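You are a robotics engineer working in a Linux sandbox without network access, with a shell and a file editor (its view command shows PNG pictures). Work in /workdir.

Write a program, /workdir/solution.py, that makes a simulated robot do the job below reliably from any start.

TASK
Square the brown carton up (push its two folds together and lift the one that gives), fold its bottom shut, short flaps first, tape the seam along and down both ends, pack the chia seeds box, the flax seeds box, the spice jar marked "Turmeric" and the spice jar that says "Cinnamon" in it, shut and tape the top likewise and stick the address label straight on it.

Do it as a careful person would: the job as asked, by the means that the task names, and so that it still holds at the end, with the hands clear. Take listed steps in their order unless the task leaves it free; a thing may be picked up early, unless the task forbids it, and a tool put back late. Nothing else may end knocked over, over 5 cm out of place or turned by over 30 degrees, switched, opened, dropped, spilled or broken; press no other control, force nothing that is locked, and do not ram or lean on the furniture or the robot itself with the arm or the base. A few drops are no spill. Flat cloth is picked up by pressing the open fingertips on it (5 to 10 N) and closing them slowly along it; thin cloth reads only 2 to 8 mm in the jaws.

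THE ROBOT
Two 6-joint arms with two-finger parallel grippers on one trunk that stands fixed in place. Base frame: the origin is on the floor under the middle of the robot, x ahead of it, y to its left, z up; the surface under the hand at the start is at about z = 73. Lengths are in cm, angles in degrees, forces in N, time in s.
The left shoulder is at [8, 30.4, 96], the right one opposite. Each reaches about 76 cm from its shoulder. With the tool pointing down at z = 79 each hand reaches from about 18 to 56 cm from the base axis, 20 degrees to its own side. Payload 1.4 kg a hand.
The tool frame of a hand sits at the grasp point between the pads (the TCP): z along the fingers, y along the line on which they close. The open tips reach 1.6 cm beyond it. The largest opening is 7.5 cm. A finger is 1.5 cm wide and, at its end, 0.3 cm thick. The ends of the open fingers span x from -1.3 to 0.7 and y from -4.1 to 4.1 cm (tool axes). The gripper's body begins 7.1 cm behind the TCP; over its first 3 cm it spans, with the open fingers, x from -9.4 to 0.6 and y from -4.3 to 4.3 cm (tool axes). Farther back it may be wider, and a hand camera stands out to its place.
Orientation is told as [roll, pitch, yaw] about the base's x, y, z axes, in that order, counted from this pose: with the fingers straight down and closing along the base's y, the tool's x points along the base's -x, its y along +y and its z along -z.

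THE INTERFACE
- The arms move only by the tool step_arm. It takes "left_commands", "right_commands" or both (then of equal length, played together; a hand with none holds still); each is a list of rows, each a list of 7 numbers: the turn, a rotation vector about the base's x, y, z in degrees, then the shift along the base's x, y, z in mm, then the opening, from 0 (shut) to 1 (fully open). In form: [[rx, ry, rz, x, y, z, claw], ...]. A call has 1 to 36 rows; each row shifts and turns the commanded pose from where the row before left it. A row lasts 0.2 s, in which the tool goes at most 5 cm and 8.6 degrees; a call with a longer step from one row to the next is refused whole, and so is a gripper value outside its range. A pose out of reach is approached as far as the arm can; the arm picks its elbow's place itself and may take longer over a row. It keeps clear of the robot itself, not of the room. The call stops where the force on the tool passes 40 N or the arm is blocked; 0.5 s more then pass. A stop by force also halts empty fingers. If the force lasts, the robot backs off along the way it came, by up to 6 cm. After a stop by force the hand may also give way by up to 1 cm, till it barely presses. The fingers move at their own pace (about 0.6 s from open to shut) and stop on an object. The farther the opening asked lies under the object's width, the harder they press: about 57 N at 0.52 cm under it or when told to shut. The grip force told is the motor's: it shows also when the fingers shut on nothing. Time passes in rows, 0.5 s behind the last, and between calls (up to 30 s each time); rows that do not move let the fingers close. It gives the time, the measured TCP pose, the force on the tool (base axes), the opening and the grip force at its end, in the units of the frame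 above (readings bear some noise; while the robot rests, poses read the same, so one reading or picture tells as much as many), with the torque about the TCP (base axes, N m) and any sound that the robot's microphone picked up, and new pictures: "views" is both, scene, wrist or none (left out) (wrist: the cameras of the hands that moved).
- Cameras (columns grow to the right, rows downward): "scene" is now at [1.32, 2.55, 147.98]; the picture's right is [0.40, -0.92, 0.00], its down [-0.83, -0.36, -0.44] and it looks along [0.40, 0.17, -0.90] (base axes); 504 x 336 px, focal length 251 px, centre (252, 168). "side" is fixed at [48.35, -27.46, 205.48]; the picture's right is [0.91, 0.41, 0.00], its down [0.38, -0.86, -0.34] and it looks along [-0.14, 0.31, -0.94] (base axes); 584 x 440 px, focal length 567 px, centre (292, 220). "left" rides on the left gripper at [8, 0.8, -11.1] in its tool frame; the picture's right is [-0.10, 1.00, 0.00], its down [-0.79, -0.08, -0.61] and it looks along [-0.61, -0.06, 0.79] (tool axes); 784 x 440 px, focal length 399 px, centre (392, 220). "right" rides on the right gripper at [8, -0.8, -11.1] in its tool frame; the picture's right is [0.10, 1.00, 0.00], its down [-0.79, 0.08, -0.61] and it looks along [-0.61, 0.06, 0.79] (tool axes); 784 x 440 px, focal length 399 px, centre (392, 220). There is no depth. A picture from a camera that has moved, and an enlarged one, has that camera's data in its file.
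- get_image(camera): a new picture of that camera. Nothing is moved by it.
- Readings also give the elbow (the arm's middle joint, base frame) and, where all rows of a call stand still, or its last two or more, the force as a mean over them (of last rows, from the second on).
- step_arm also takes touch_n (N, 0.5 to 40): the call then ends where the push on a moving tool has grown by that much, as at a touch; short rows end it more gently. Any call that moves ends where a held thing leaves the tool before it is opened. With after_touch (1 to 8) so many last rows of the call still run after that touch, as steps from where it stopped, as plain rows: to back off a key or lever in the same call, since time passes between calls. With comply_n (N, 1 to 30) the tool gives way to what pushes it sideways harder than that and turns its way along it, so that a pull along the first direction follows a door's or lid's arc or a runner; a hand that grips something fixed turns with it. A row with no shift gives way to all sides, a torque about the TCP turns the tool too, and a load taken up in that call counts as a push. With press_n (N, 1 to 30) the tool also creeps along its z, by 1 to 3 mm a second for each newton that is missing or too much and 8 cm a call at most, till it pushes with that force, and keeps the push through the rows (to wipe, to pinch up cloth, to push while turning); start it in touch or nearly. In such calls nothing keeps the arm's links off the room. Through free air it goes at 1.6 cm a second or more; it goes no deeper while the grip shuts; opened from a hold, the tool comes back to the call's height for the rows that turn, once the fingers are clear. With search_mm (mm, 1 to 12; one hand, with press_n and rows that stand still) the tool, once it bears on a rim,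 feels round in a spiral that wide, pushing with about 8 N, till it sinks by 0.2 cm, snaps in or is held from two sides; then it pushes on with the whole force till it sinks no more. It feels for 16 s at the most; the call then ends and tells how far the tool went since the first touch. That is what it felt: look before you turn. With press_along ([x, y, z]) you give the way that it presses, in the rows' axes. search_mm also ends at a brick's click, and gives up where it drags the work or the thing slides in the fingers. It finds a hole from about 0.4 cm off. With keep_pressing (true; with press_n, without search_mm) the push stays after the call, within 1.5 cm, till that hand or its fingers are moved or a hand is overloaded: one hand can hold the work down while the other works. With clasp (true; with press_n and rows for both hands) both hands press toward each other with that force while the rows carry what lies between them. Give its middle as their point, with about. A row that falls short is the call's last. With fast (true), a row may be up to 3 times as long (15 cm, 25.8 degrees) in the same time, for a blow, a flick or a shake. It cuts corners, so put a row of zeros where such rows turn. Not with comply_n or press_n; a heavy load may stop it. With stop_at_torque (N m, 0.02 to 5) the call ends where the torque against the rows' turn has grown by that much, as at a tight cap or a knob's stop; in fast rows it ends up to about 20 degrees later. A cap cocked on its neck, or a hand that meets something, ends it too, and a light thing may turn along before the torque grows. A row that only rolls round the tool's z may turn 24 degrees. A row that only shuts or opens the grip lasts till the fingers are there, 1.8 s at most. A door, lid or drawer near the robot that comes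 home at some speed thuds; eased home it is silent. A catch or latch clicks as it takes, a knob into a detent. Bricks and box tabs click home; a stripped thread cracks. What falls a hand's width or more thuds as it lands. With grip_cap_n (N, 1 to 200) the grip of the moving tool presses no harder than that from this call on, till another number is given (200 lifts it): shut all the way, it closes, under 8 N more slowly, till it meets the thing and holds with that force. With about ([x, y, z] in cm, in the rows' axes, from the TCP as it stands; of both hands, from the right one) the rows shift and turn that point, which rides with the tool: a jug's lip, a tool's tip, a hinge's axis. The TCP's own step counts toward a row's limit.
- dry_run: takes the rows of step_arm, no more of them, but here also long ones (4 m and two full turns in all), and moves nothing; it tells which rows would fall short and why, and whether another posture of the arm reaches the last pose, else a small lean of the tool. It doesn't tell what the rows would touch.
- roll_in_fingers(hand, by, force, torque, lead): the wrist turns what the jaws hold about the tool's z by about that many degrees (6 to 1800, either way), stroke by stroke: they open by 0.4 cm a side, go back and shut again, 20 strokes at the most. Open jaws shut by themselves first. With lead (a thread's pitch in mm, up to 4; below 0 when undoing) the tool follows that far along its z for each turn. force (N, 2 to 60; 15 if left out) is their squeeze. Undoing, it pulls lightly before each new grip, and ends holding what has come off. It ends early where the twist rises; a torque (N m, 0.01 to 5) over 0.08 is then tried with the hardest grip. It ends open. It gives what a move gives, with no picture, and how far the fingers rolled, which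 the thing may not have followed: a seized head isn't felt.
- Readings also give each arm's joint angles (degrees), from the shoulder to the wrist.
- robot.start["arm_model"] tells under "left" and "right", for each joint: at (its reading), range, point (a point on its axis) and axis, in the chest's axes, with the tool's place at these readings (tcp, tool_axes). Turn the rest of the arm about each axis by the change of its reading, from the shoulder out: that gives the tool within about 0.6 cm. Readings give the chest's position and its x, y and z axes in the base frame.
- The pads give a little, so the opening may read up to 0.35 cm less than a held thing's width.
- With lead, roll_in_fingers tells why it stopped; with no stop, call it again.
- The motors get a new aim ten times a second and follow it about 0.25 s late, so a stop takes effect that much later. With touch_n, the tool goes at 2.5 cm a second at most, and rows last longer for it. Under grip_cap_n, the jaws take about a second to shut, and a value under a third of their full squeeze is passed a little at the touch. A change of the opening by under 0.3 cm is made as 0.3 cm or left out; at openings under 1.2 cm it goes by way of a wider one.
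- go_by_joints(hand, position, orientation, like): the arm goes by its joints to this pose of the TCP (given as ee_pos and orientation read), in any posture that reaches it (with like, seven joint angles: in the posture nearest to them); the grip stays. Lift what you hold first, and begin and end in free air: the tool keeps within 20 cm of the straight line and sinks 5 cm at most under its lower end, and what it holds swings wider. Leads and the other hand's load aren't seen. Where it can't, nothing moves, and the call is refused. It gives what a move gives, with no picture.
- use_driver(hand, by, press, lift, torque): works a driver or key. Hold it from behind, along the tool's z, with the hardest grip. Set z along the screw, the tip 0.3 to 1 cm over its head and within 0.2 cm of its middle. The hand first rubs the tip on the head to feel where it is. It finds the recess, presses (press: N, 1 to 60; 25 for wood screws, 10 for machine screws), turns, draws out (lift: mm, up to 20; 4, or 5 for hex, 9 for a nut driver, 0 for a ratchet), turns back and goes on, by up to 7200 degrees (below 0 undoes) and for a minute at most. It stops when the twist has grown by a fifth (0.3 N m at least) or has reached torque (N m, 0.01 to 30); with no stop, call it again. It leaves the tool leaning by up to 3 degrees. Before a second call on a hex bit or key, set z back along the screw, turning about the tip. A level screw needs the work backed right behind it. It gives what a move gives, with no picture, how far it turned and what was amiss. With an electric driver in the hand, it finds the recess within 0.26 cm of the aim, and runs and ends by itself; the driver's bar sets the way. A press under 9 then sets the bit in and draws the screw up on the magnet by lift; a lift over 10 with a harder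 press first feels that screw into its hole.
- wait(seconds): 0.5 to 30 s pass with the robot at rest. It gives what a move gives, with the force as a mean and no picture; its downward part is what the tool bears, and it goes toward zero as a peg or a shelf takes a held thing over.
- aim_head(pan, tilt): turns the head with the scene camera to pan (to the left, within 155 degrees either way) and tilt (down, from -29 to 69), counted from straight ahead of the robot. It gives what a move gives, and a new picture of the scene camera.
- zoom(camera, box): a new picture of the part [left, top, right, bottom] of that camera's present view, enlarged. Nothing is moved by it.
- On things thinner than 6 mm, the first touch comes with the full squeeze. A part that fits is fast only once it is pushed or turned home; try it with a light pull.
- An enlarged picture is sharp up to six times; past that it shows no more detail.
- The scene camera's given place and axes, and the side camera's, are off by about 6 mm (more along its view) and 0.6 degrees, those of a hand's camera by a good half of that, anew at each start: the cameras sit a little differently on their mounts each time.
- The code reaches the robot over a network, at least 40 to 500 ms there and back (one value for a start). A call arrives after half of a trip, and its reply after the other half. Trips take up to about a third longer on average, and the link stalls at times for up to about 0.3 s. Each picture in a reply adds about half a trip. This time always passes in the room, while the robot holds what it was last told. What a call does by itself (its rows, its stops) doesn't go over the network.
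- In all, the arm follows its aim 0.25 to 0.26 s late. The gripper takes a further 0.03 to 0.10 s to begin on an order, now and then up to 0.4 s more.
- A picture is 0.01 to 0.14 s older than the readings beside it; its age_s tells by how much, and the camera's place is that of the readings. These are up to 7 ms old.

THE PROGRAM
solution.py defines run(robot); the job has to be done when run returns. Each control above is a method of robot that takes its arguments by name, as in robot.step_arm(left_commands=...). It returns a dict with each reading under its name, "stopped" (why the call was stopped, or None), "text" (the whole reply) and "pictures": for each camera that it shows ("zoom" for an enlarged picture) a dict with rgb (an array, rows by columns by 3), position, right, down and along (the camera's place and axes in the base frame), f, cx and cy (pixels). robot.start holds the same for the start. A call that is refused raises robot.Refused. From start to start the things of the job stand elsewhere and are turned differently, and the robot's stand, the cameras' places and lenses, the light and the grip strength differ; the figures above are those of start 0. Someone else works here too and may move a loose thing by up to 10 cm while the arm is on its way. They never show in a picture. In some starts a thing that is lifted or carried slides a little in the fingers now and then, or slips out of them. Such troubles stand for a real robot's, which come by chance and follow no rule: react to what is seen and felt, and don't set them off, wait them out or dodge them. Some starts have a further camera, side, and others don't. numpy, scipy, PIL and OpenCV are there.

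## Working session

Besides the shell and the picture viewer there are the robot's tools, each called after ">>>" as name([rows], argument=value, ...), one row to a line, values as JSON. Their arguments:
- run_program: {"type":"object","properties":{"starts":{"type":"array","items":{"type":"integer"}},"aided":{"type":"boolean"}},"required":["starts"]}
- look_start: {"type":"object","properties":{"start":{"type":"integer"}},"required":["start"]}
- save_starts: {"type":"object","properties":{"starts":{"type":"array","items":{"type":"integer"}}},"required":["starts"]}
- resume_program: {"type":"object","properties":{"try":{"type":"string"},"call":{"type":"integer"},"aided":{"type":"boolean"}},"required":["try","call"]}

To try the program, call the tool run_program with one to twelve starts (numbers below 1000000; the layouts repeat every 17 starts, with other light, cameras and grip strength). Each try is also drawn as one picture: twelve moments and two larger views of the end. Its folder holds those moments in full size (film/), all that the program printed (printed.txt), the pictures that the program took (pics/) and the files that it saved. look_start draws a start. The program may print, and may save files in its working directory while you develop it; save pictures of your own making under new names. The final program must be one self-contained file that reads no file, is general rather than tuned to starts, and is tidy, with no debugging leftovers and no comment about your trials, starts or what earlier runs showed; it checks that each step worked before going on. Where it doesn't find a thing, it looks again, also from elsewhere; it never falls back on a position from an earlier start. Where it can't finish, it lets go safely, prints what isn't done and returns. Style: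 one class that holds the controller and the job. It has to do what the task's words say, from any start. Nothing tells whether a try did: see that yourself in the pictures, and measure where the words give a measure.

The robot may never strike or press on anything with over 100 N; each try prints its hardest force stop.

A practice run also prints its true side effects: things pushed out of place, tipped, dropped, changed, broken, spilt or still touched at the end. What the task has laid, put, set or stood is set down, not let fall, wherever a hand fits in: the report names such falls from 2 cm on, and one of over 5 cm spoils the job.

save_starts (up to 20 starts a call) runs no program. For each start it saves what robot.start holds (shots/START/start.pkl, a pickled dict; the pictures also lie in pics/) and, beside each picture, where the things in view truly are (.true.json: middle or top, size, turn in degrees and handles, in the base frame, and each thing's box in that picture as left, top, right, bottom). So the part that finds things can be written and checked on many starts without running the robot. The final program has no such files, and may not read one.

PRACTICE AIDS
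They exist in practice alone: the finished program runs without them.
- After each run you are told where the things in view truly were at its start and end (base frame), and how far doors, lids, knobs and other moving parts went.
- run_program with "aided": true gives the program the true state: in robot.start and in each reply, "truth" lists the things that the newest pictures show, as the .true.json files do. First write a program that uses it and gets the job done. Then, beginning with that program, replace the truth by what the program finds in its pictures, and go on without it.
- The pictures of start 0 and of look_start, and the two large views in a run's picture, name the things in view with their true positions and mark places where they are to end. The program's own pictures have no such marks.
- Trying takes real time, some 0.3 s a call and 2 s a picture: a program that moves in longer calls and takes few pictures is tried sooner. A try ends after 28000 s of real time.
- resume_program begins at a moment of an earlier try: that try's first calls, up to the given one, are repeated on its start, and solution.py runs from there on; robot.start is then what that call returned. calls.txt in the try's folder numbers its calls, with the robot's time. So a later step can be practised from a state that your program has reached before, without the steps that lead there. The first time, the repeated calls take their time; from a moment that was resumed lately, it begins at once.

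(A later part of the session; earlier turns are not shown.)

View /workdir/view/a.png

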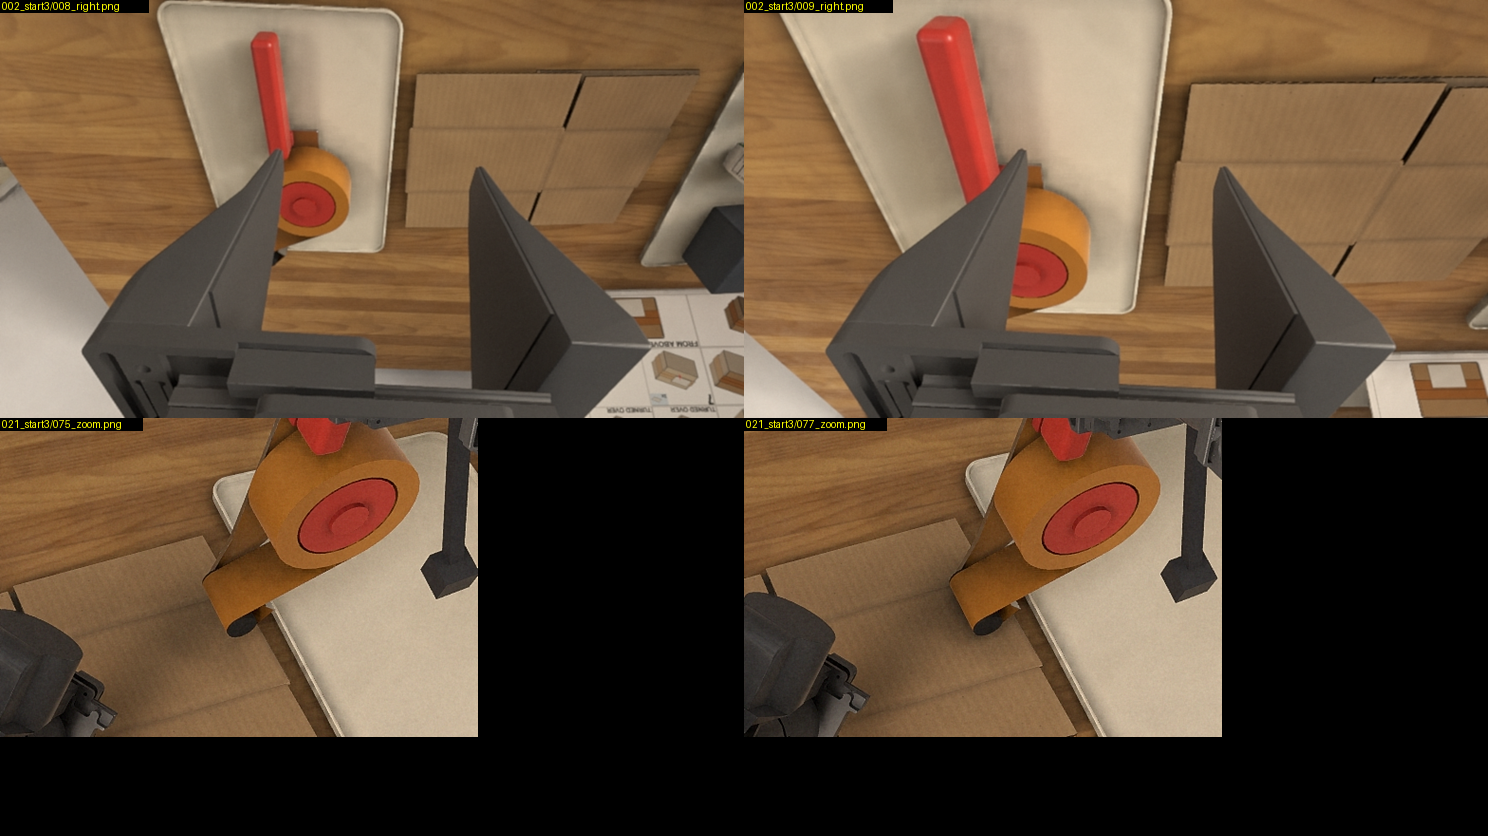

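```bash
cd /workdir && cat >> lib.py <<'E'
ROLLER=np.array([14.3,-5.2,0])
def gunpose(b,e,P,g=0,F=(0,0,0)):
    gR=np.array(b.mem['gR']); gp=np.array(b.mem['gp'])
    Gw=rot(np.cross(-Z,-e),g)@np.c_[-Z,e,np.cross(-Z,e)]
    R=Gw@gR.T; p=P-Gw@ROLLER-R@gp; F=np.array(F,float); return p,R,np.r_[F,np.cross(P-p,F)/100]
def rol(b):
    p,R=b.pose('right'); return p+R@(np.array(b.mem['gp'])+np.array(b.mem['gR'])@ROLLER)
def noise(b): return [l for l in b.last['text'].split('\n') if not l.startswith(('left_','right_','clock','chest','head','left joints','right joints','stopped'))]
E
cat > exp/e22.py <<'E'
def run(robot):
    b=Bot(robot); b.tr=[]
    c=np.array([37.7,-14.3,89.55]); ya=math.radians(-88); e=np.array([math.cos(ya),math.sin(ya),0]); n=np.cross(Z,e)
    G=rot(Z,1); gc=np.array([48.7,-49.9,76.4]); t=20
    Rl=rot(Y,-t)@DOWN@np.diag([-1,-1,1]); tcp=np.array([-5.8,-2.0,-.2]); piv=np.array([2,.5,0])
    for a in range(0,60,2):
        if b.joints('right',gc+G@tcp,rot(Z,a)@G@Rl)[1]>4: break
    G2=rot(Z,a)@G; Rg=G2@Rl; pg=gc+G@tcp; gc2=gc+G@piv-G2@piv
    b.go('right',[42,-38,97],g=1,grip_cap_n=200); b.swing('right',pg+12*Z,Rg); b.go('right',pg+4*Z,hold=1)
    b.go('right',pg,step=1,hold=1)
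    b.go('right',g=.65,hold=2); b.go('right',gc2+G2@tcp,g=.5,step=.7,hold=1)
    b.go('right',g=0,hold=5,views='wrist'); b.show('shut',['right']); b.snap(gc); T=(b.truth('red tape gun') or [dict(yaw=a+1,centre=gc2)])[0]; print(T)
    G2=rot(Z,T['yaw']); gc2=np.array(T['centre'])
    p,Rr=b.pose('right'); b.mem['gR']=Rr.T@G2; b.mem['gp']=Rr.T@(gc2-p); print(b.mem)
    b.carry('right',4.5,Rr.T@(gc2+G2@[1,0,0]-p))
    b.by('right',10*Z,step=1.5,hold=1); b.by('right',14*Z-5*X,step=2)
    b.swing('right',*gunpose(b,e,c+20*e+3*Z,20)[:2],hold=2); b.show('nose down',['right']); b.snap(c+15*e+8*Z); print(b.truth('red tape gun'))
    p,R=b.pose('right'); print('model centre',p+R@b.mem['gp'],R@b.mem['gR'])
    R=near(b,'left',[c-5*e,c-5*e+8*Z],frame(S(45)*e-C(45)*Z,x=-e))
    b.grip['left']=1; b.go('left',b.cmd['left'][0]+8*Z); b.swing('left',*tipw(R,c-5*e+8*Z)[:2]); b.path({'left':[tipw(R,c-5*e+4*Z)]},hold=1)
    for a,g in ((45,.9),(60,.65),(75,.5),(90,.45)):
        b.path({'left':[tipw(R,c-5*e+(4.6*C(a)+.3)*Z,-16*S(a)*Z)]},grip={'left':g},hold=1)
    walls(b,'held'); b.snap(c); b.save()
    def look(tag): print(f'[{b.n}]',tag,rol(b),b.force('right'),noise(b)); b.snap(rol(b)+2*Z-3*e,half=60); b.carton(); b.save()
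    W=lambda z,F=0,g=20,d=0:gunpose(b,e,c+(10.4+d)*e+z*Z,g,-F*e)
    b.path({'right':[W(-4.5,d=3)]},hold=1); look('before')
    b.path({'right':[W(-4.5),W(-4.5,5)]},hold=3,step=1); look('wall')
    b.path({'right':[W(-.5,5)]},hold=2,step=.6); look('wall top')
    b.path({'right':[gunpose(b,e,c+9.3*e+1.05*(C(a)*e+S(a)*Z),20,-5*C(a)*e-9*S(a)*Z) for a in (30,60,90)]+[gunpose(b,e,c+6*e+1.05*Z,15,-9*Z)]},hold=2,step=.6); look('top')
    b.path({'right':[gunpose(b,e,c+1*e+1.05*Z,15,-9*Z)]},hold=2,step=.6); look('top 2')
    b.call('get_image',camera='side'); b.save()
E
./mk exp/e22.py 040_start3 136
```

```text
  File "/workdir/solution.py", line 205, in run
    b.go('right',[42,-38,97],g=1,grip_cap_n=200); b.swing('right',pg+12*Z,Rg); b.go('right',pg+4*Z,hold=1)
  File "/workdir/solution.py", line 136, in go
    return s.path({h:[(p,R,F)]},grip=None if g is None else {h:g},**k)
  File "/workdir/solution.py", line 117, in path
    trace[h]+=[cur[h]]*hold; rd=[s.toread(h,*t) for t in [first[h]]+trace[h]]
  File "/workdir/solution.py", line 81, in toread
    if m<-4: raise Exception(f'unreachable {h} {p} z={R[:,2]} x={R[:,0]} {q}')
Exception: unreachable right [ 42. -38.  97.] z=[ 0.3   0.88 -0.36] x=[-0.64  0.47  0.61] [-34.53  51.3   66.71 100.83  28.3    0.52]
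```

```bash
cd /workdir && sed -i "s/b.go('right',\[42,-38,97\],g=1,grip_cap_n=200); b.swing('right',pg+12\*Z,Rg)/b.grip['right']=1; b.swing('right',np.array([45,-42,100.]),frame([.7,.2,-.6],x=Y),grip_cap_n=200); b.swing('right',pg+12*Z,Rg)/" exp/e22.py; ./mk exp/e22.py 040_start3 136
```

```text
mock ok
```

>>> resume_program(try="040_start3", call=136, aided=true)

```text
start 3: the program ran to its end; ended at 344 s after 34 calls; force stops 0; side effects: kit gun is still touched; kit carton back bottom is still touched; kit carton front bottom is still touched; picture: runs/041_start3/film.png
truly, at the start (base frame, cm): brown carton middle [47.2, -14.4, 73.2], turned -86.0 degrees; chia seeds box middle [43.1, 16.8, 77.2], turned -76.0 degrees; brown carton inside top [43.0, -14.6, 79.8], turned -86.0 degrees; flax seeds box middle [45.0, 6.3, 77.2], turned -85.0 degrees; spice jar middle [34.7, 15.1, 77.0], turned -70.0 degrees; spice jar middle [36.6, 4.7, 77.0], turned -88.0 degrees; address label middle [53.9, 13.5, 81.0], turned -80.0 degrees; lid middle [34.7, 15.1, 79.9], turned -70.0 degrees; lid middle [36.6, 4.7, 79.9], turned -88.0 degrees; brown carton left bottom flap middle [39.3, -12.3, 73.8], turned to 0.0 degrees (shut 90.0, open 0.0); brown carton front bottom flap middle [39.1, -14.9, 73.2], turned to 0.0 degrees (shut 90.0, open 0.0); parcel parts tray middle [47.9, 12.4, 73.4], turned -80.0 degrees; brown carton left wall middle [47.1, -11.9, 73.8], turned to 2.0 degrees (shut 90.0, open 0.0); brown carton back bottom flap middle [39.9, -27.8, 74.0], turned to 0.0 degrees (shut 90.0, open 0.0); label feeder middle [57.7, 14.1, 77.2], turned -80.0 degrees; brown carton back wall middle [48.0, -27.3, 74.0], turned to 178.0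 degrees (shut 90.0, open 0.0)
truly, at the end (base frame, cm): brown carton middle [31.0, -14.4, 84.4], turned -88.0 degrees; chia seeds box middle [43.1, 16.8, 77.2], turned -76.0 degrees; brown carton inside top [37.7, -14.1, 88.6], turned -88.0 degrees; flax seeds box middle [45.0, 6.4, 77.2], turned -83.0 degrees; spice jar middle [34.7, 15.1, 77.0], turned -70.0 degrees; spice jar middle [36.6, 4.7, 77.0], turned -88.0 degrees; address label middle [53.9, 13.5, 81.0], turned -80.0 degrees; brown carton left bottom flap middle [37.3, -8.5, 88.8], turned to 90.1 degrees (shut 90.0, open 0.0); brown carton left wall middle [37.3, -5.2, 84.4], turned to 87.7 degrees (shut 90.0, open 0.0); brown carton front bottom flap middle [34.3, -14.3, 89.2], turned to 90.4 degrees (shut 90.0, open 0.0); red tape gun middle [33.7, -29.7, 96.9], turned -177.0 degrees; brown carton back bottom flap middle [41.1, -14.5, 89.2], turned to 90.4 degrees (shut 90.0, open 0.0); brown carton back wall middle [44.4, -14.3, 84.4], turned to 92.3 degrees (shut 90.0, open 0.0); brown carton right bottom flap middle [38.1, -20.2, 88.8], turned to 90.0 degrees (shut 90.0, open 0.0); brown carton left top flap middle [37.3, -5.2, 76.6], turned to 0.0 degrees (shut 90.0, open 0.0); lid middle [36.6, 4.7, 79.9], turned -88.0 degrees
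truly, parts that move: brown carton left bottom flap turns from 90 (shut) to 0 (open) degrees: 0 at the start, 0 to 90.1 on the way, 90.1 at the end; brown carton front bottom flap turns from 90 (shut) to 0 (open) degrees: 0 at the start, -0.7 to 90.4 on the way, 90.4 at the end; brown carton left wall turns from 90 (shut) to 0 (open) degrees: 2 at the start, 2 to 89.6 on the way, 87.7 at the end; brown carton back bottom flap turns from 90 (shut) to 0 (open) degrees: 0 at the start, 0 to 90.4 on the way, 90.4 at the end; brown carton back wall turns from 90 (shut) to 0 (open) degrees: 178 at the start, 90.4 to 178 on the way, 92.3 at the end; brown carton right bottom flap turns from 90 (shut) to 0 (open) degrees: 84.6 at the start, 84.6 to 93.6 on the way, 90 at the end; brown carton right wall turns from 90 (shut) to 0 (open) degrees: 88 at the start, 87.5 to 89.6 on the way, 87.8 at the end; brown carton left top flap turns from 90 (shut) to 0 (open) degrees: 0 at the start, 0 to 0 on the way, 0 at the end
[143] shut |r p 44.5 -54.2 76.4 dp -0.2 0.7 0.2 dR 1 F -1.4 1.2 -0.2 w 2.18
{'name': 'red tape gun', 'centre': [48.9, -50.1, 76.4], 'size': [30.7, 12.5, 5.8], 'yaw': 24.0, 'tilt': 0, 'foot_top_z': [73.5, 79.4], 'handles': [[41.1, -55.5, 76.4]]}
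{'gR': array([[ 0.94,  0.01,  0.34],
       [ 0.01, -1.  , -0.02],
       [ 0.34,  0.03, -0.94]]), 'gp': array([ 5.41, -1.89,  1.98])}
[149] nose down |r p 38.8 -44.3 110.6 dp 0.1 -0.1 0.3 dR 1 F -0.9 -0.5 -3.7 w 2.18
[{'name': 'red tape gun', 'centre': [38.4, -44.4, 104.3], 'size': [30.7, 12.5, 5.8], 'yaw': 87.0, 'tilt': 91, 'foot_top_z': [87.7, 120.9], 'handles': [[38.2, -45.9, 113.7]]}]
model centre [ 38.86 -44.2  104.5 ] [[-0.    0.03 -1.  ]
 [ 0.34 -0.94 -0.03]
 [-0.94 -0.34 -0.01]]
[158] held [36.9 -7.8 89.3] [ 40.3 -44.1 110. ] [-1.  2.8 18.5] [ 0.5 0.7 -3.7]  C=[30.9, -14.4, 84.4] yaw -88.0 tilt 90 backB=90 frontB=90 leftB=90 rightB=90
[160] before [ 38.29 -27.79  85.21] [ 0.3 -0.1 -3.3] []
  C=[31.0, -14.4, 84.4] yaw -88.0 tilt 90 backB=90 frontB=90 leftB=90 rightB=90
[162] wall [ 38.21 -24.15  85.59] [ 0.2 -4.8 -2.8] ['heard: rip']
  C=[31.0, -14.4, 84.4] yaw -88.0 tilt 90 backB=90 frontB=90 leftB=90 rightB=90
[164] wall top [ 37.91 -24.13  89.07] [-0.7 -3.6 -4.8] ['heard: rip']
  C=[31.0, -14.4, 84.4] yaw -88.0 tilt 90 backB=90 frontB=90 leftB=90 rightB=90
[166] top [ 32.15 -24.27  84.27] [ 0.7 -1.6 -4.1] ['heard: snap']
  C=[31.0, -14.4, 84.4] yaw -88.0 tilt 90 backB=90 frontB=90 leftB=90 rightB=90
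[168] top 2 [ 31.2  -23.88  83.23] [ 0.8 -5.5 -4.4] []
  C=[31.0, -14.4, 84.4] yaw -88.0 tilt 90 backB=90 frontB=90 leftB=90 rightB=90
```

```bash
cd /workdir && ./last zoom 3 .9
```

```text
runs/041_start3
```

View /workdir/view/a.png

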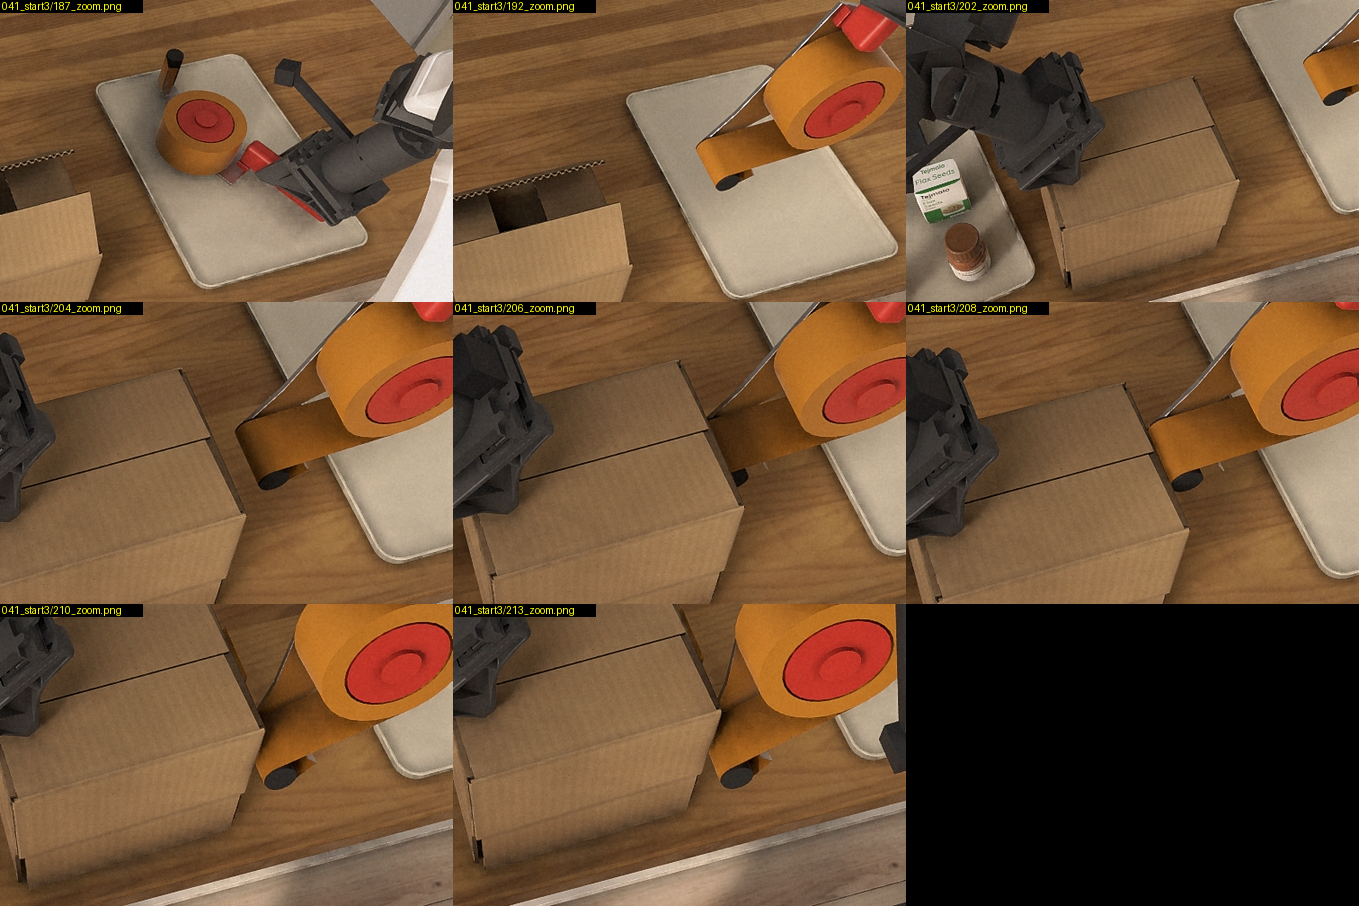

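```bash
cd /workdir
cat > exp/e23.py <<'E'
def run(robot):
    b=Bot(robot); b.tr=[]
    c=np.array([37.7,-14.3,89.4]); ya=math.radians(-88); e=np.array([math.cos(ya),math.sin(ya),0]); n=np.cross(Z,e)
    def look(tag,snap=True):
        d=rol(b)-c; print(f'[{b.n}]',tag,np.array([d@e,d@n,d[2]]),b.force('right'),noise(b),end='')
        if snap: b.snap(rol(b)+2*Z,half=60)
        b.carton(); b.save()
    T=lambda u,z,g,Fe=0,Fz=0:gunpose(b,e,c+u*e+z*Z,g,Fe*e+Fz*Z)
    b.path({'right':[T(10.1,1.,20,-2,1),T(9.6,1.8,20,0,1),T(8,1.6,20,-1),T(8,1.05,20,-1,-6)]},hold=2,step=.6); look('top')
    b.path({'right':[T(4,1.05,15,-1,-6)]},hold=2,step=.6); look('top 4')
    b.path({'right':[T(1,1.05,15,-1,-6)]},hold=2,step=.6); look('top 1')
    b.go('left',F=0*Z); b.by('left',4*Z-3*e,hold=2); look('left off'); b.by('left',6*Z-18*e-8*n)
    b.path({'right':[T(-7.5,1.05,0,-1,-6)]},hold=2,step=.6); look('top -7.5')
    b.path({'right':[T(-8,1.05,-60,0,-6)]},hold=2,step=.6,turn=4); look('turned')
    b.call('get_image',camera='side'); b.save()
E
./mk exp/e23.py 041_start3 164
```

```text
mock ok
```

>>> resume_program(try="041_start3", call=164, aided=true)

```text
start 3: the program ran to its end; ended at 365 s after 16 calls; force stops 0; side effects: kit gun is still touched; picture: runs/042_start3/film.png
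truly, at the start (base frame, cm): brown carton middle [47.2, -14.4, 73.2], turned -86.0 degrees; chia seeds box middle [43.1, 16.8, 77.2], turned -76.0 degrees; brown carton inside top [43.0, -14.6, 79.8], turned -86.0 degrees; flax seeds box middle [45.0, 6.3, 77.2], turned -85.0 degrees; spice jar middle [34.7, 15.1, 77.0], turned -70.0 degrees; spice jar middle [36.6, 4.7, 77.0], turned -88.0 degrees; address label middle [53.9, 13.5, 81.0], turned -80.0 degrees; lid middle [34.7, 15.1, 79.9], turned -70.0 degrees; lid middle [36.6, 4.7, 79.9], turned -88.0 degrees; brown carton left bottom flap middle [39.3, -12.3, 73.8], turned to 0.0 degrees (shut 90.0, open 0.0); brown carton front bottom flap middle [39.1, -14.9, 73.2], turned to 0.0 degrees (shut 90.0, open 0.0); parcel parts tray middle [47.9, 12.4, 73.4], turned -80.0 degrees; brown carton left wall middle [47.1, -11.9, 73.8], turned to 2.0 degrees (shut 90.0, open 0.0); brown carton back bottom flap middle [39.9, -27.8, 74.0], turned to 0.0 degrees (shut 90.0, open 0.0); label feeder middle [57.7, 14.1, 77.2], turned -80.0 degrees; brown carton back wall middle [48.0, -27.3, 74.0], turned to 178.0 degrees (shut 90.0, open 0.0)
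truly, at the end (base frame, cm): brown carton middle [32.3, -25.5, 84.4], turned -77.0 degrees; chia seeds box middle [43.1, 16.8, 77.2], turned -76.0 degrees; brown carton inside top [38.8, -24.0, 88.6], turned -77.0 degrees; flax seeds box middle [45.0, 6.4, 77.2], turned -83.0 degrees; spice jar middle [34.7, 15.1, 77.0], turned -70.0 degrees; spice jar middle [36.6, 4.7, 77.0], turned -88.0 degrees; address label middle [53.9, 13.5, 81.0], turned -80.0 degrees; red tape gun middle [37.2, -2.6, 100.4], turned -88.0 degrees; lid middle [34.7, 15.1, 79.9], turned -70.0 degrees; lid middle [36.6, 4.7, 79.9], turned -88.0 degrees; brown carton left bottom flap middle [37.4, -18.6, 88.8], turned to 90.0 degrees (shut 90.0, open 0.0); brown carton left wall middle [36.8, -15.3, 84.4], turned to 87.7 degrees (shut 90.0, open 0.0); brown carton back bottom flap middle [42.2, -23.8, 89.2], turned to 90.3 degrees (shut 90.0, open 0.0); brown carton front bottom flap middle [35.5, -24.8, 89.2], turned to 90.4 degrees (shut 90.0, open 0.0); brown carton left top flap middle [36.8, -15.4, 76.7], turned to 0.9 degrees (shut 90.0, open 0.0); brown carton back wall middle [45.4, -23.1, 84.4], turned to 92.3 degrees (shut 90.0, open 0.0)
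truly, parts that move: brown carton left bottom flap turns from 90 (shut) to 0 (open) degrees: 0 at the start, 0 to 90.1 on the way, 90 at the end; brown carton front bottom flap turns from 90 (shut) to 0 (open) degrees: 0 at the start, 0 to 90.4 on the way, 90.4 at the end; brown carton left wall turns from 90 (shut) to 0 (open) degrees: 2 at the start, 2 to 87.9 on the way, 87.7 at the end; brown carton back bottom flap turns from 90 (shut) to 0 (open) degrees: 0 at the start, 0 to 90.4 on the way, 90.3 at the end; brown carton back wall turns from 90 (shut) to 0 (open) degrees: 178 at the start, 92.1 to 178 on the way, 92.3 at the end; brown carton right bottom flap turns from 90 (shut) to 0 (open) degrees: 87.7 at the start, 87.7 to 90.1 on the way, 90.1 at the end; brown carton right wall turns from 90 (shut) to 0 (open) degrees: 87.8 at the start, 87.7 to 87.8 on the way, 87.7 at the end; brown carton left top flap turns from 90 (shut) to 0 (open) degrees: 0 at the start, 0 to 0.9 on the way, 0.9 at the end
[165] top [ 7.19 -0.45  1.29] [-0.1 -0.1  3.4] ['heard: rip']  C=[31.0, -14.4, 84.4] yaw -88.0 tilt 90 backB=90 frontB=90 leftB=90 rightB=90
[168] top 4 [3.44 0.19 1.3 ] [-0.9 -1.   0.6] ['heard: rip, rip']  C=[31.0, -14.4, 84.4] yaw -88.0 tilt 90 backB=90 frontB=90 leftB=90 rightB=90
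[170] top 1 [0.56 0.1  1.28] [ 0.4 -0.8  0.7] ['heard: rip']  C=[31.0, -14.4, 84.4] yaw -88.0 tilt 90 backB=90 frontB=90 leftB=90 rightB=90
[173] left off [0.52 0.08 1.29] [-0.7 -1.5  1.4] []  C=[31.0, -14.4, 84.4] yaw -88.0 tilt 90 backB=90 frontB=90 leftB=90 rightB=90
[176] top -7.5 [-8.6   0.28  1.29] [ 0.3 -0.5  0.5] ['heard: rip, rip, rip']  C=[31.0, -14.4, 84.4] yaw -88.0 tilt 90 backB=90 frontB=90 leftB=90 rightB=90
[178] turned [-9.3  -0.34 -3.7 ] [-0.4 -4.7 -3.5] ['right hand out of reach, approached as far as the arm can: row 22 (row 22: the arm would meet the other arm; short by 0.4 cm and 1.0 degrees)', 'heard: snap']  C=[32.3, -25.5, 84.4] yaw -77.0 tilt 90 backB=90 frontB=90 leftB=90
```

```bash
cd /workdir && ./last zoom 3 .9
```

```text
runs/042_start3
```

View /workdir/view/a.png

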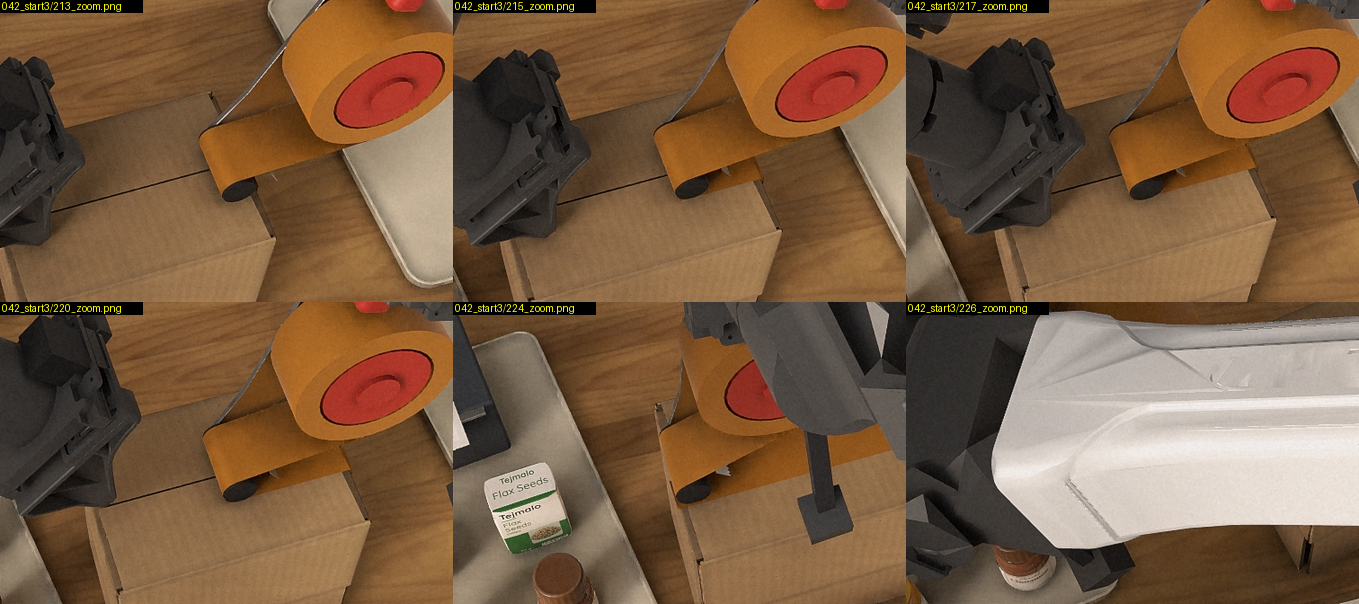

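```bash
cd /workdir
python3 - <<'E'
from PIL import Image
import glob
a=Image.open(glob.glob('runs/042_start3/pics/*side.png')[0]); print(a.size)
f=Image.open('runs/042_start3/film.png'); print(f.size)
import os; print(sorted(os.listdir('runs/042_start3/film')))
E
python3 tools/mont.py view/a.png 2 1.2 runs/042_start3/pics/*side.png runs/041_start3/pics/*side.png
```

```text
(584, 440)
(1280, 1000)
['00_283s.png', '01_299s.png', '02_299s.png', '03_314s.png', '04_314s.png', '05_331s.png', '06_331s.png', '07_339s.png', '08_339s.png', '09_358s.png', '10_358s.png', '11_365s.png']
```

View /workdir/runs/042_start3/film.png

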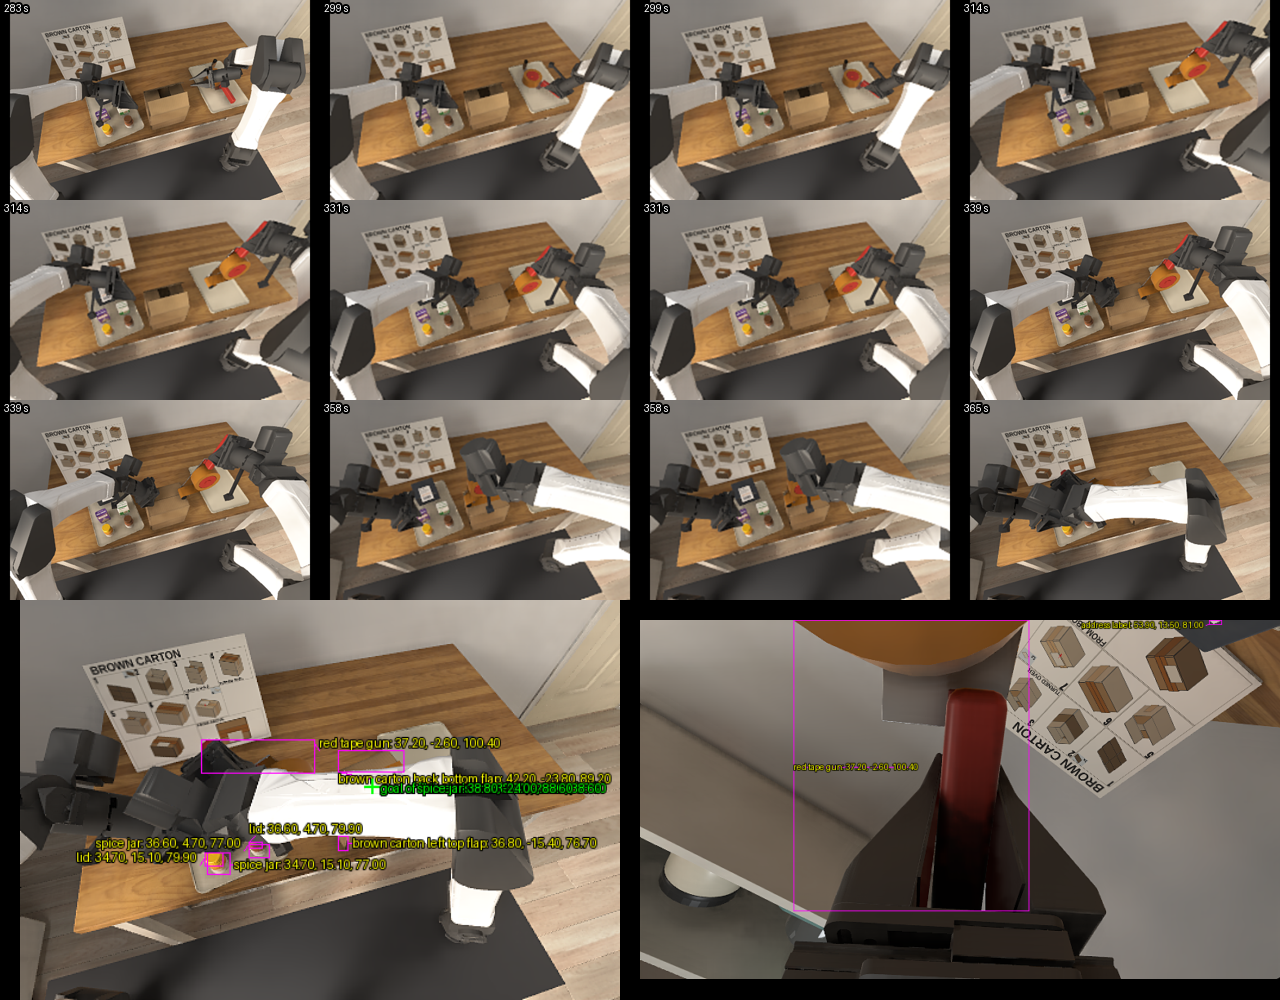

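```bash
cd /workdir && cat runs/042_start3/calls.txt | tail -4 | cut -c1-150; cat > exp/e24.py <<'E'
def run(robot):
    b=Bot(robot); b.tr=[]
    c=np.array([37.7,-14.3,89.4]); ya=math.radians(-88); e=np.array([math.cos(ya),math.sin(ya),0]); n=np.cross(Z,e)
    def look(tag):
        d=rol(b)-c; print(f'[{b.n}]',tag,np.array([d@e,d@n,d[2]]),b.force('right'),noise(b),end='')
        r=b.call('get_image',camera='left'); b.carton(); b.save()
    T=lambda u,z,g,Fe=0,Fz=0:gunpose(b,e,c+u*e+z*Z,g,Fe*e+Fz*Z)
    b.swing('left',*lookpose('left',c-9*e-1*Z,[.62,-.6,-.5],Z,26))
    b.path({'right':[T(-7.5,1.3,0,-1,-1)]},hold=1)
    b.path({'right':[T(-11,1.3,0,-1)]},hold=2,step=.6); look('-11')
    b.path({'right':[T(-13.5,1.3,0,-1)]},hold=2,step=.6); look('-13.5')
    b.path({'right':[T(-13.5,-1,0,-1)]},hold=2,step=.6); look('down')
    b.path({'right':[T(-13.5,-1,25,-1)]},hold=2,step=.6); look('25')
    b.path({'right':[T(-14,2,55,-1)]},hold=2,step=.6); look('55')
    b.path({'right':[T(-14,10,20)]},hold=2,step=1); look('up')
    b.save()
E
./mk exp/e24.py 042_start3 176
```

```text
177 358.3 s zoom
178 363.7 s step_arm
179 364.0 s zoom
180 364.4 s get_image
  File "/workdir/solution.py", line 204, in run
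    b.swing('left',*lookpose('left',c-9*e-1*Z,[.62,-.6,-.5],Z,26))
  File "/workdir/solution.py", line 146, in swing
    return s.path({h:[s.totrue(h,*chain(h,q0+(q1-q0)*t)[:2]) for t in np.arange(1,N)/N]+[(p,R)]},**k)
  File "/workdir/solution.py", line 117, in path
    trace[h]+=[cur[h]]*hold; rd=[s.toread(h,*t) for t in [first[h]]+trace[h]]
  File "/workdir/solution.py", line 81, in toread
    if m<-4: raise Exception(f'unreachable {h} {p} z={R[:,2]} x={R[:,0]} {q}')
Exception: unreachable left [40.95  0.87 87.01] z=[ 0.47 -0.72 -0.51] x=[0.88 0.31 0.37] [  39.72   22.7   144.22  -47.65   76.32 -122.23]
```

```bash
cd /workdir && sed -i "s/b.swing('left',\*lookpose.*/b.swing('left',np.array([25,40,100.]),DOWN)/; s/r=b.call('get_image',camera='left'); /b.snap(c-11*e,half=45); /" exp/e24.py && ./mk exp/e24.py 042_start3 176
```

```text
mock ok
```

>>> resume_program(try="042_start3", call=176, aided=true)

```text
start 3: the program ran to its end; ended at 389 s after 15 calls; force stops 0; side effects: kit gun is still touched; picture: runs/043_start3/film.png
truly, at the start (base frame, cm): brown carton middle [47.2, -14.4, 73.2], turned -86.0 degrees; chia seeds box middle [43.1, 16.8, 77.2], turned -76.0 degrees; brown carton inside top [43.0, -14.6, 79.8], turned -86.0 degrees; flax seeds box middle [45.0, 6.3, 77.2], turned -85.0 degrees; spice jar middle [34.7, 15.1, 77.0], turned -70.0 degrees; spice jar middle [36.6, 4.7, 77.0], turned -88.0 degrees; address label middle [53.9, 13.5, 81.0], turned -80.0 degrees; lid middle [34.7, 15.1, 79.9], turned -70.0 degrees; lid middle [36.6, 4.7, 79.9], turned -88.0 degrees; brown carton left bottom flap middle [39.3, -12.3, 73.8], turned to 0.0 degrees (shut 90.0, open 0.0); brown carton front bottom flap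 middle [39.1, -14.9, 73.2], turned to 0.0 degrees (shut 90.0, open 0.0); parcel parts tray middle [47.9, 12.4, 73.4], turned -80.0 degrees; brown carton left wall middle [47.1, -11.9, 73.8], turned to 2.0 degrees (shut 90.0, open 0.0); brown carton back bottom flap middle [39.9, -27.8, 74.0], turned to 0.0 degrees (shut 90.0, open 0.0); label feeder middle [57.7, 14.1, 77.2], turned -80.0 degrees; brown carton back wall middle [48.0, -27.3, 74.0], turned to 178.0 degrees (shut 90.0, open 0.0)
truly, at the end (base frame, cm): brown carton middle [31.0, -14.4, 84.4], turned -88.0 degrees; chia seeds box middle [43.1, 16.8, 77.2], turned -76.0 degrees; brown carton inside top [37.6, -14.1, 88.6], turned -88.0 degrees; flax seeds box middle [45.0, 6.4, 77.2], turned -83.0 degrees; spice jar middle [34.7, 15.1, 77.0], turned -70.0 degrees; spice jar middle [36.6, 4.7, 77.0], turned -88.0 degrees; address label middle [53.9, 13.5, 81.0], turned -80.0 degrees; red tape gun middle [37.3, -9.8, 111.0], turned 87.0 degrees; brown carton left bottom flap middle [37.3, -8.5, 88.8], turned to 90.0 degrees (shut 90.0, open 0.0); brown carton front bottom flap middle [34.3, -14.3, 89.2], turned to 90.4 degrees (shut 90.0, open 0.0); brown carton back bottom flap middle [41.0, -14.5, 89.2], turned to 90.3 degrees (shut 90.0, open 0.0); brown carton right bottom flap middle [38.0, -20.2, 88.8], turned to 90.0 degrees (shut 90.0, open 0.0); lid middle [34.7, 15.1, 79.9], turned -70.0 degrees; brown carton left wall middle [37.3, -5.2, 84.4], turned to 87.7 degrees (shut 90.0, open 0.0); brown carton back wall middle [44.3, -14.3, 84.4], turned to 92.3 degrees (shut 90.0, open 0.0); brown carton right wall middle [38.0, -23.5, 84.4], turned to 87.7 degrees (shut 90.0, open 0.0)
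truly, parts that move: brown carton left bottom flap turns from 90 (shut) to 0 (open) degrees: 0 at the start, 0 to 90.1 on the way, 90 at the end; brown carton front bottom flap turns from 90 (shut) to 0 (open) degrees: 0 at the start, 0 to 90.4 on the way, 90.4 at the end; brown carton left wall turns from 90 (shut) to 0 (open) degrees: 2 at the start, 2 to 87.7 on the way, 87.7 at the end; brown carton back bottom flap turns from 90 (shut) to 0 (open) degrees: 0 at the start, 0 to 90.4 on the way, 90.3 at the end; brown carton back wall turns from 90 (shut) to 0 (open) degrees: 178 at the start, 92.3 to 178 on the way, 92.3 at the end; brown carton right bottom flap turns from 90 (shut) to 0 (open) degrees: 90 at the start, 90 to 90.1 on the way, 90 at the end; brown carton left top flap turns from 90 (shut) to 0 (open) degrees: 0 at the start, 0 to 0 on the way, 0 at the end; brown carton right wall turns from 90 (shut) to 0 (open) degrees: 87.7 at the start, 87.7 to 87.7 on the way, 87.7 at the end
[179] -11 [-12.79   0.33   2.01] [ 0.3 -1.2 -4.2] []  C=[31.0, -14.4, 84.4] yaw -88.0 tilt 90 backB=90 frontB=90 leftB=90 rightB=90 rightW=88
[182] -13.5 [-15.17   0.24   1.92] [-1.  -0.7 -5.1] []  C=[31.0, -14.4, 84.4] yaw -88.0 tilt 90 backB=90 frontB=90 leftB=90 rightB=90
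[184] down [-15.29   0.3   -0.26] [-1.  -0.1 -3. ] []  C=[31.0, -14.4, 84.4] yaw -88.0 tilt 90 backB=90 frontB=90 leftB=90 rightB=90 rightW=88
[186] 25 [-14.79   0.15  -0.14] [-0.3  0.7 -4. ] []  C=[31.0, -14.4, 84.4] yaw -88.0 tilt 90 backB=90 frontB=90 leftB=90 rightB=90 rightW=88
[188] 55 [-15.13   0.46   5.02] [-0.6 -0.2 -1. ] []  C=[31.0, -14.4, 84.4] yaw -88.0 tilt 90 backB=90 backT=2 frontB=90 leftB=90 rightB=90 rightW=88
[190] up [-14.33   0.13  10.17] [-0.6 -0.8 -4.2] ['heard: snap']  C=[31.0, -14.4, 84.4] yaw -88.0 tilt 90 backB=90 frontB=90 leftB=90 rightB=90 rightW=88
```

```bash
cd /workdir && ./last zoom 3 .9
```

```text
runs/043_start3
```

View /workdir/view/a.png

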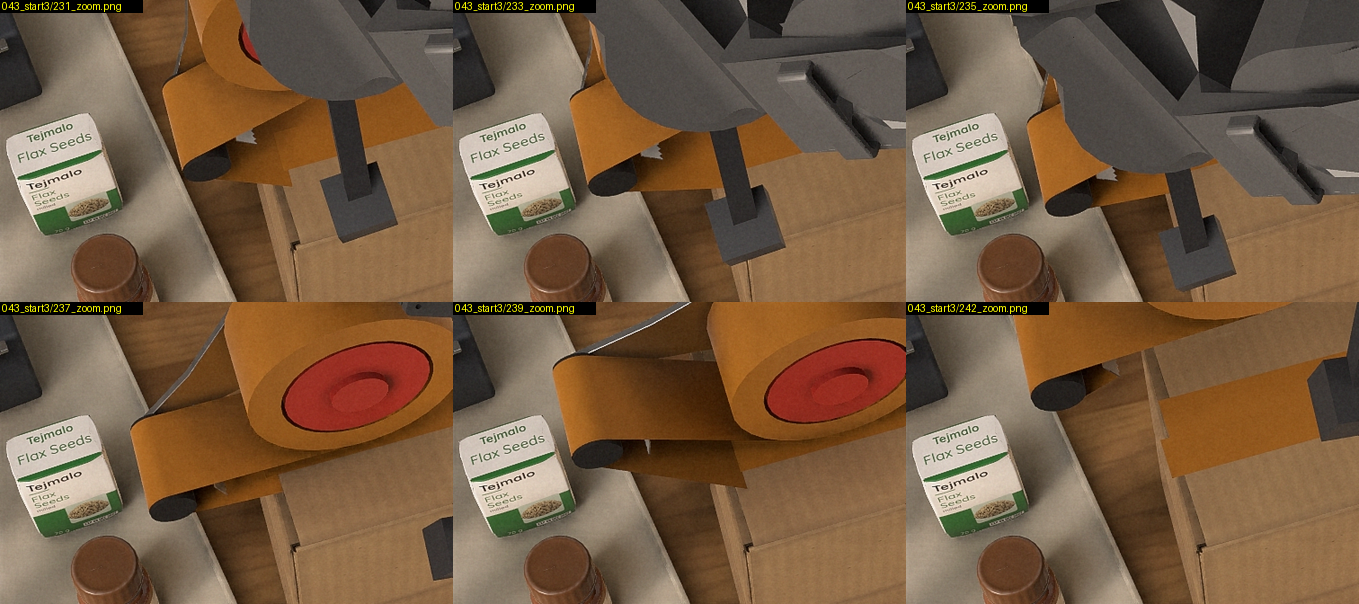

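```bash
cd /workdir
cat > exp/e25.py <<'E'
def run(robot):
    b=Bot(robot); b.tr=[]
    c=np.array([37.7,-14.3,89.4]); ya=math.radians(-88); e=np.array([math.cos(ya),math.sin(ya),0]); n=np.cross(Z,e)
    def look(tag,snap=False):
        d=rol(b)-c; print(f'[{b.n}]',tag,np.array([d@e,d@n,d[2]]),b.force('right'),noise(b),end='')
        b.snap(c-7*e,half=50) if snap else b.call('get_image',camera='left'); print([(t['centre'],t['yaw']) for t in b.truth('brown carton')]); b.save()
    T=lambda u,z,g,Fe=0,Fz=0:gunpose(b,e,c+u*e+z*Z,g,Fe*e+Fz*Z)
    b.swing('left',np.array([25,55,100.]),rot(Z,30)@DOWN)
    b.path({'right':[T(-7.5,1.3,0,-1,-1),T(-9,2.2,0)]},hold=1)
    b.path({'right':[T(-10.5,2.2,-60)]},hold=2,step=.6); look('turned')
    b.path({'right':[T(-11.5,0,-60),T(-11,-.7,-60)]},hold=2,step=.6); look('down')
    b.path({'right':[T(-9.5,-.7,-60)]},hold=2,step=.3); look('touch')
    b.path({'right':[T(-7.5,-4.7,-60)]},hold=2,step=.4); look('rolled')
    b.path({'right':[T(-7.5,-4.7,-35)]},hold=2,step=.4); look('cut')
    b.path({'right':[T(-12,-2,-35),T(-12,5,0),T(20,8,20)]},hold=2,step=2); look('away',True)
    b.save()
E
./mk exp/e25.py 042_start3 176
```

```text
  File "/workdir/solution.py", line 206, in run
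    b.path({'right':[T(-10.5,2.2,-60)]},hold=2,step=.6); look('turned')
  File "/workdir/solution.py", line 117, in path
    trace[h]+=[cur[h]]*hold; rd=[s.toread(h,*t) for t in [first[h]]+trace[h]]
  File "/workdir/solution.py", line 81, in toread
    if m<-4: raise Exception(f'unreachable {h} {p} z={R[:,2]} x={R[:,0]} {q}')
Exception: unreachable right [ 36.83  11.37 104.6 ] z=[ 0.95 -0.27 -0.15] x=[-0.31 -0.81 -0.49] None
```

>>> resume_program(try="042_start3", call=176, aided=true)

```text
start 3: the program crashed; ended at 365 s after 2 calls; force stops 0; side effects: kit gun is still touched; picture: runs/044_start3/film.png
truly, at the start (base frame, cm): brown carton middle [47.2, -14.4, 73.2], turned -86.0 degrees; chia seeds box middle [43.1, 16.8, 77.2], turned -76.0 degrees; brown carton inside top [43.0, -14.6, 79.8], turned -86.0 degrees; flax seeds box middle [45.0, 6.3, 77.2], turned -85.0 degrees; spice jar middle [34.7, 15.1, 77.0], turned -70.0 degrees; spice jar middle [36.6, 4.7, 77.0], turned -88.0 degrees; address label middle [53.9, 13.5, 81.0], turned -80.0 degrees; lid middle [34.7, 15.1, 79.9], turned -70.0 degrees; lid middle [36.6, 4.7, 79.9], turned -88.0 degrees; brown carton left bottom flap middle [39.3, -12.3, 73.8], turned to 0.0 degrees (shut 90.0, open 0.0); brown carton front bottom flap middle [39.1, -14.9, 73.2], turned to 0.0 degrees (shut 90.0, open 0.0); parcel parts tray middle [47.9, 12.4, 73.4], turned -80.0 degrees; brown carton left wall middle [47.1, -11.9, 73.8], turned to 2.0 degrees (shut 90.0, open 0.0); brown carton back bottom flap middle [39.9, -27.8, 74.0], turned to 0.0 degrees (shut 90.0, open 0.0); label feeder middle [57.7, 14.1, 77.2], turned -80.0 degrees; brown carton back wall middle [48.0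, -27.3, 74.0], turned to 178.0 degrees (shut 90.0, open 0.0)
truly, at the end (base frame, cm): brown carton middle [31.0, -14.4, 84.4], turned -88.0 degrees; chia seeds box middle [43.1, 16.8, 77.2], turned -76.0 degrees; brown carton inside top [37.6, -14.1, 88.6], turned -88.0 degrees; flax seeds box middle [45.0, 6.4, 77.2], turned -83.0 degrees; spice jar middle [34.7, 15.1, 77.0], turned -70.0 degrees; spice jar middle [36.6, 4.7, 77.0], turned -88.0 degrees; address label middle [53.9, 13.5, 81.0], turned -80.0 degrees; red tape gun middle [37.4, -10.4, 105.8], turned -33.0 degrees; brown carton left bottom flap middle [37.3, -8.5, 88.8], turned to 90.0 degrees (shut 90.0, open 0.0); brown carton front bottom flap middle [34.3, -14.3, 89.2], turned to 90.4 degrees (shut 90.0, open 0.0); brown carton back bottom flap middle [41.0, -14.5, 89.2], turned to 90.3 degrees (shut 90.0, open 0.0); brown carton right bottom flap middle [38.0, -20.2, 88.8], turned to 90.0 degrees (shut 90.0, open 0.0); brown carton left wall middle [37.3, -5.2, 84.4], turned to 87.7 degrees (shut 90.0, open 0.0); brown carton back wall middle [44.4, -14.3, 84.4], turned to 92.3 degrees (shut 90.0, open 0.0); lid middle [36.6, 4.7, 79.9], turned -88.0 degrees; brown carton left top flap middle [37.3, -5.2, 76.7], turned to 0.0 degrees (shut 90.0, open 0.0)
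truly, parts that move: brown carton left bottom flap turns from 90 (shut) to 0 (open) degrees: 0 at the start, 0 to 90 on the way, 90 at the end; brown carton front bottom flap turns from 90 (shut) to 0 (open) degrees: 0 at the start, 0 to 90.4 on the way, 90.4 at the end; brown carton left wall turns from 90 (shut) to 0 (open) degrees: 2 at the start, 2 to 87.7 on the way, 87.7 at the end; brown carton back bottom flap turns from 90 (shut) to 0 (open) degrees: 0 at the start, 0 to 90.3 on the way, 90.3 at the end; brown carton back wall turns from 90 (shut) to 0 (open) degrees: 178 at the start, 92.3 to 178 on the way, 92.3 at the end; brown carton right bottom flap turns from 90 (shut) to 0 (open) degrees: 90.1 at the start, 90 to 90.1 on the way, 90 at the end; brown carton left top flap turns from 90 (shut) to 0 (open) degrees: 0 at the start, 0 to 0 on the way, 0 at the end
Traceback (most recent call last):
  File "solution.py", line 206, in run
    b.path({'right':[T(-10.5,2.2,-60)]},hold=2,step=.6); look('turned')
    ~~~~~~^^^^^^^^^^^^^^^^^^^^^^^^^^^^^^^^^^^^^^^^^^^^^
  File "solution.py", line 117, in path
    trace[h]+=[cur[h]]*hold; rd=[s.toread(h,*t) for t in [first[h]]+trace[h]]
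                                 ~~~~~~~~^^^^^^
  File "solution.py", line 81, in toread
    if m<-4: raise Exception(f'unreachable {h} {p} z={R[:,2]} x={R[:,0]} {q}')
             ^^^^^^^^^^^^^^^^^^^^^^^^^^^^^^^^^^^^^^^^^^^^^^^^^^^^^^^^^^^^^^^^^
Exception: unreachable right [ 36.83  11.37 104.6 ] z=[ 0.95 -0.27 -0.15] x=[-0.31 -0.81 -0.49] None
```

```bash
cd /workdir && ./last zoom 3 .9
```

```text
runs/044_start3ls: cannot access 'runs/044_start3/pics/*zoom*.png': No such file or directory
Traceback (most recent call last):
  File "/workdir/tools/mont.py", line 15, in <module>
    montage(sys.argv[4:], sys.argv[1], int(sys.argv[2]), float(sys.argv[3]))
    ~~~~~~~^^^^^^^^^^^^^^^^^^^^^^^^^^^^^^^^^^^^^^^^^^^^^^^^^^^^^^^^^^^^^^^^^
  File "/workdir/tools/mont.py", line 6, in montage
    w=max(i.width for i in ims); h=max(i.height for i in ims)
ValueError: max() iterable argument is empty
```

View /workdir/view/a.png

```text
The path /workdir/view/a.png does not exist. Please provide a valid path.
```

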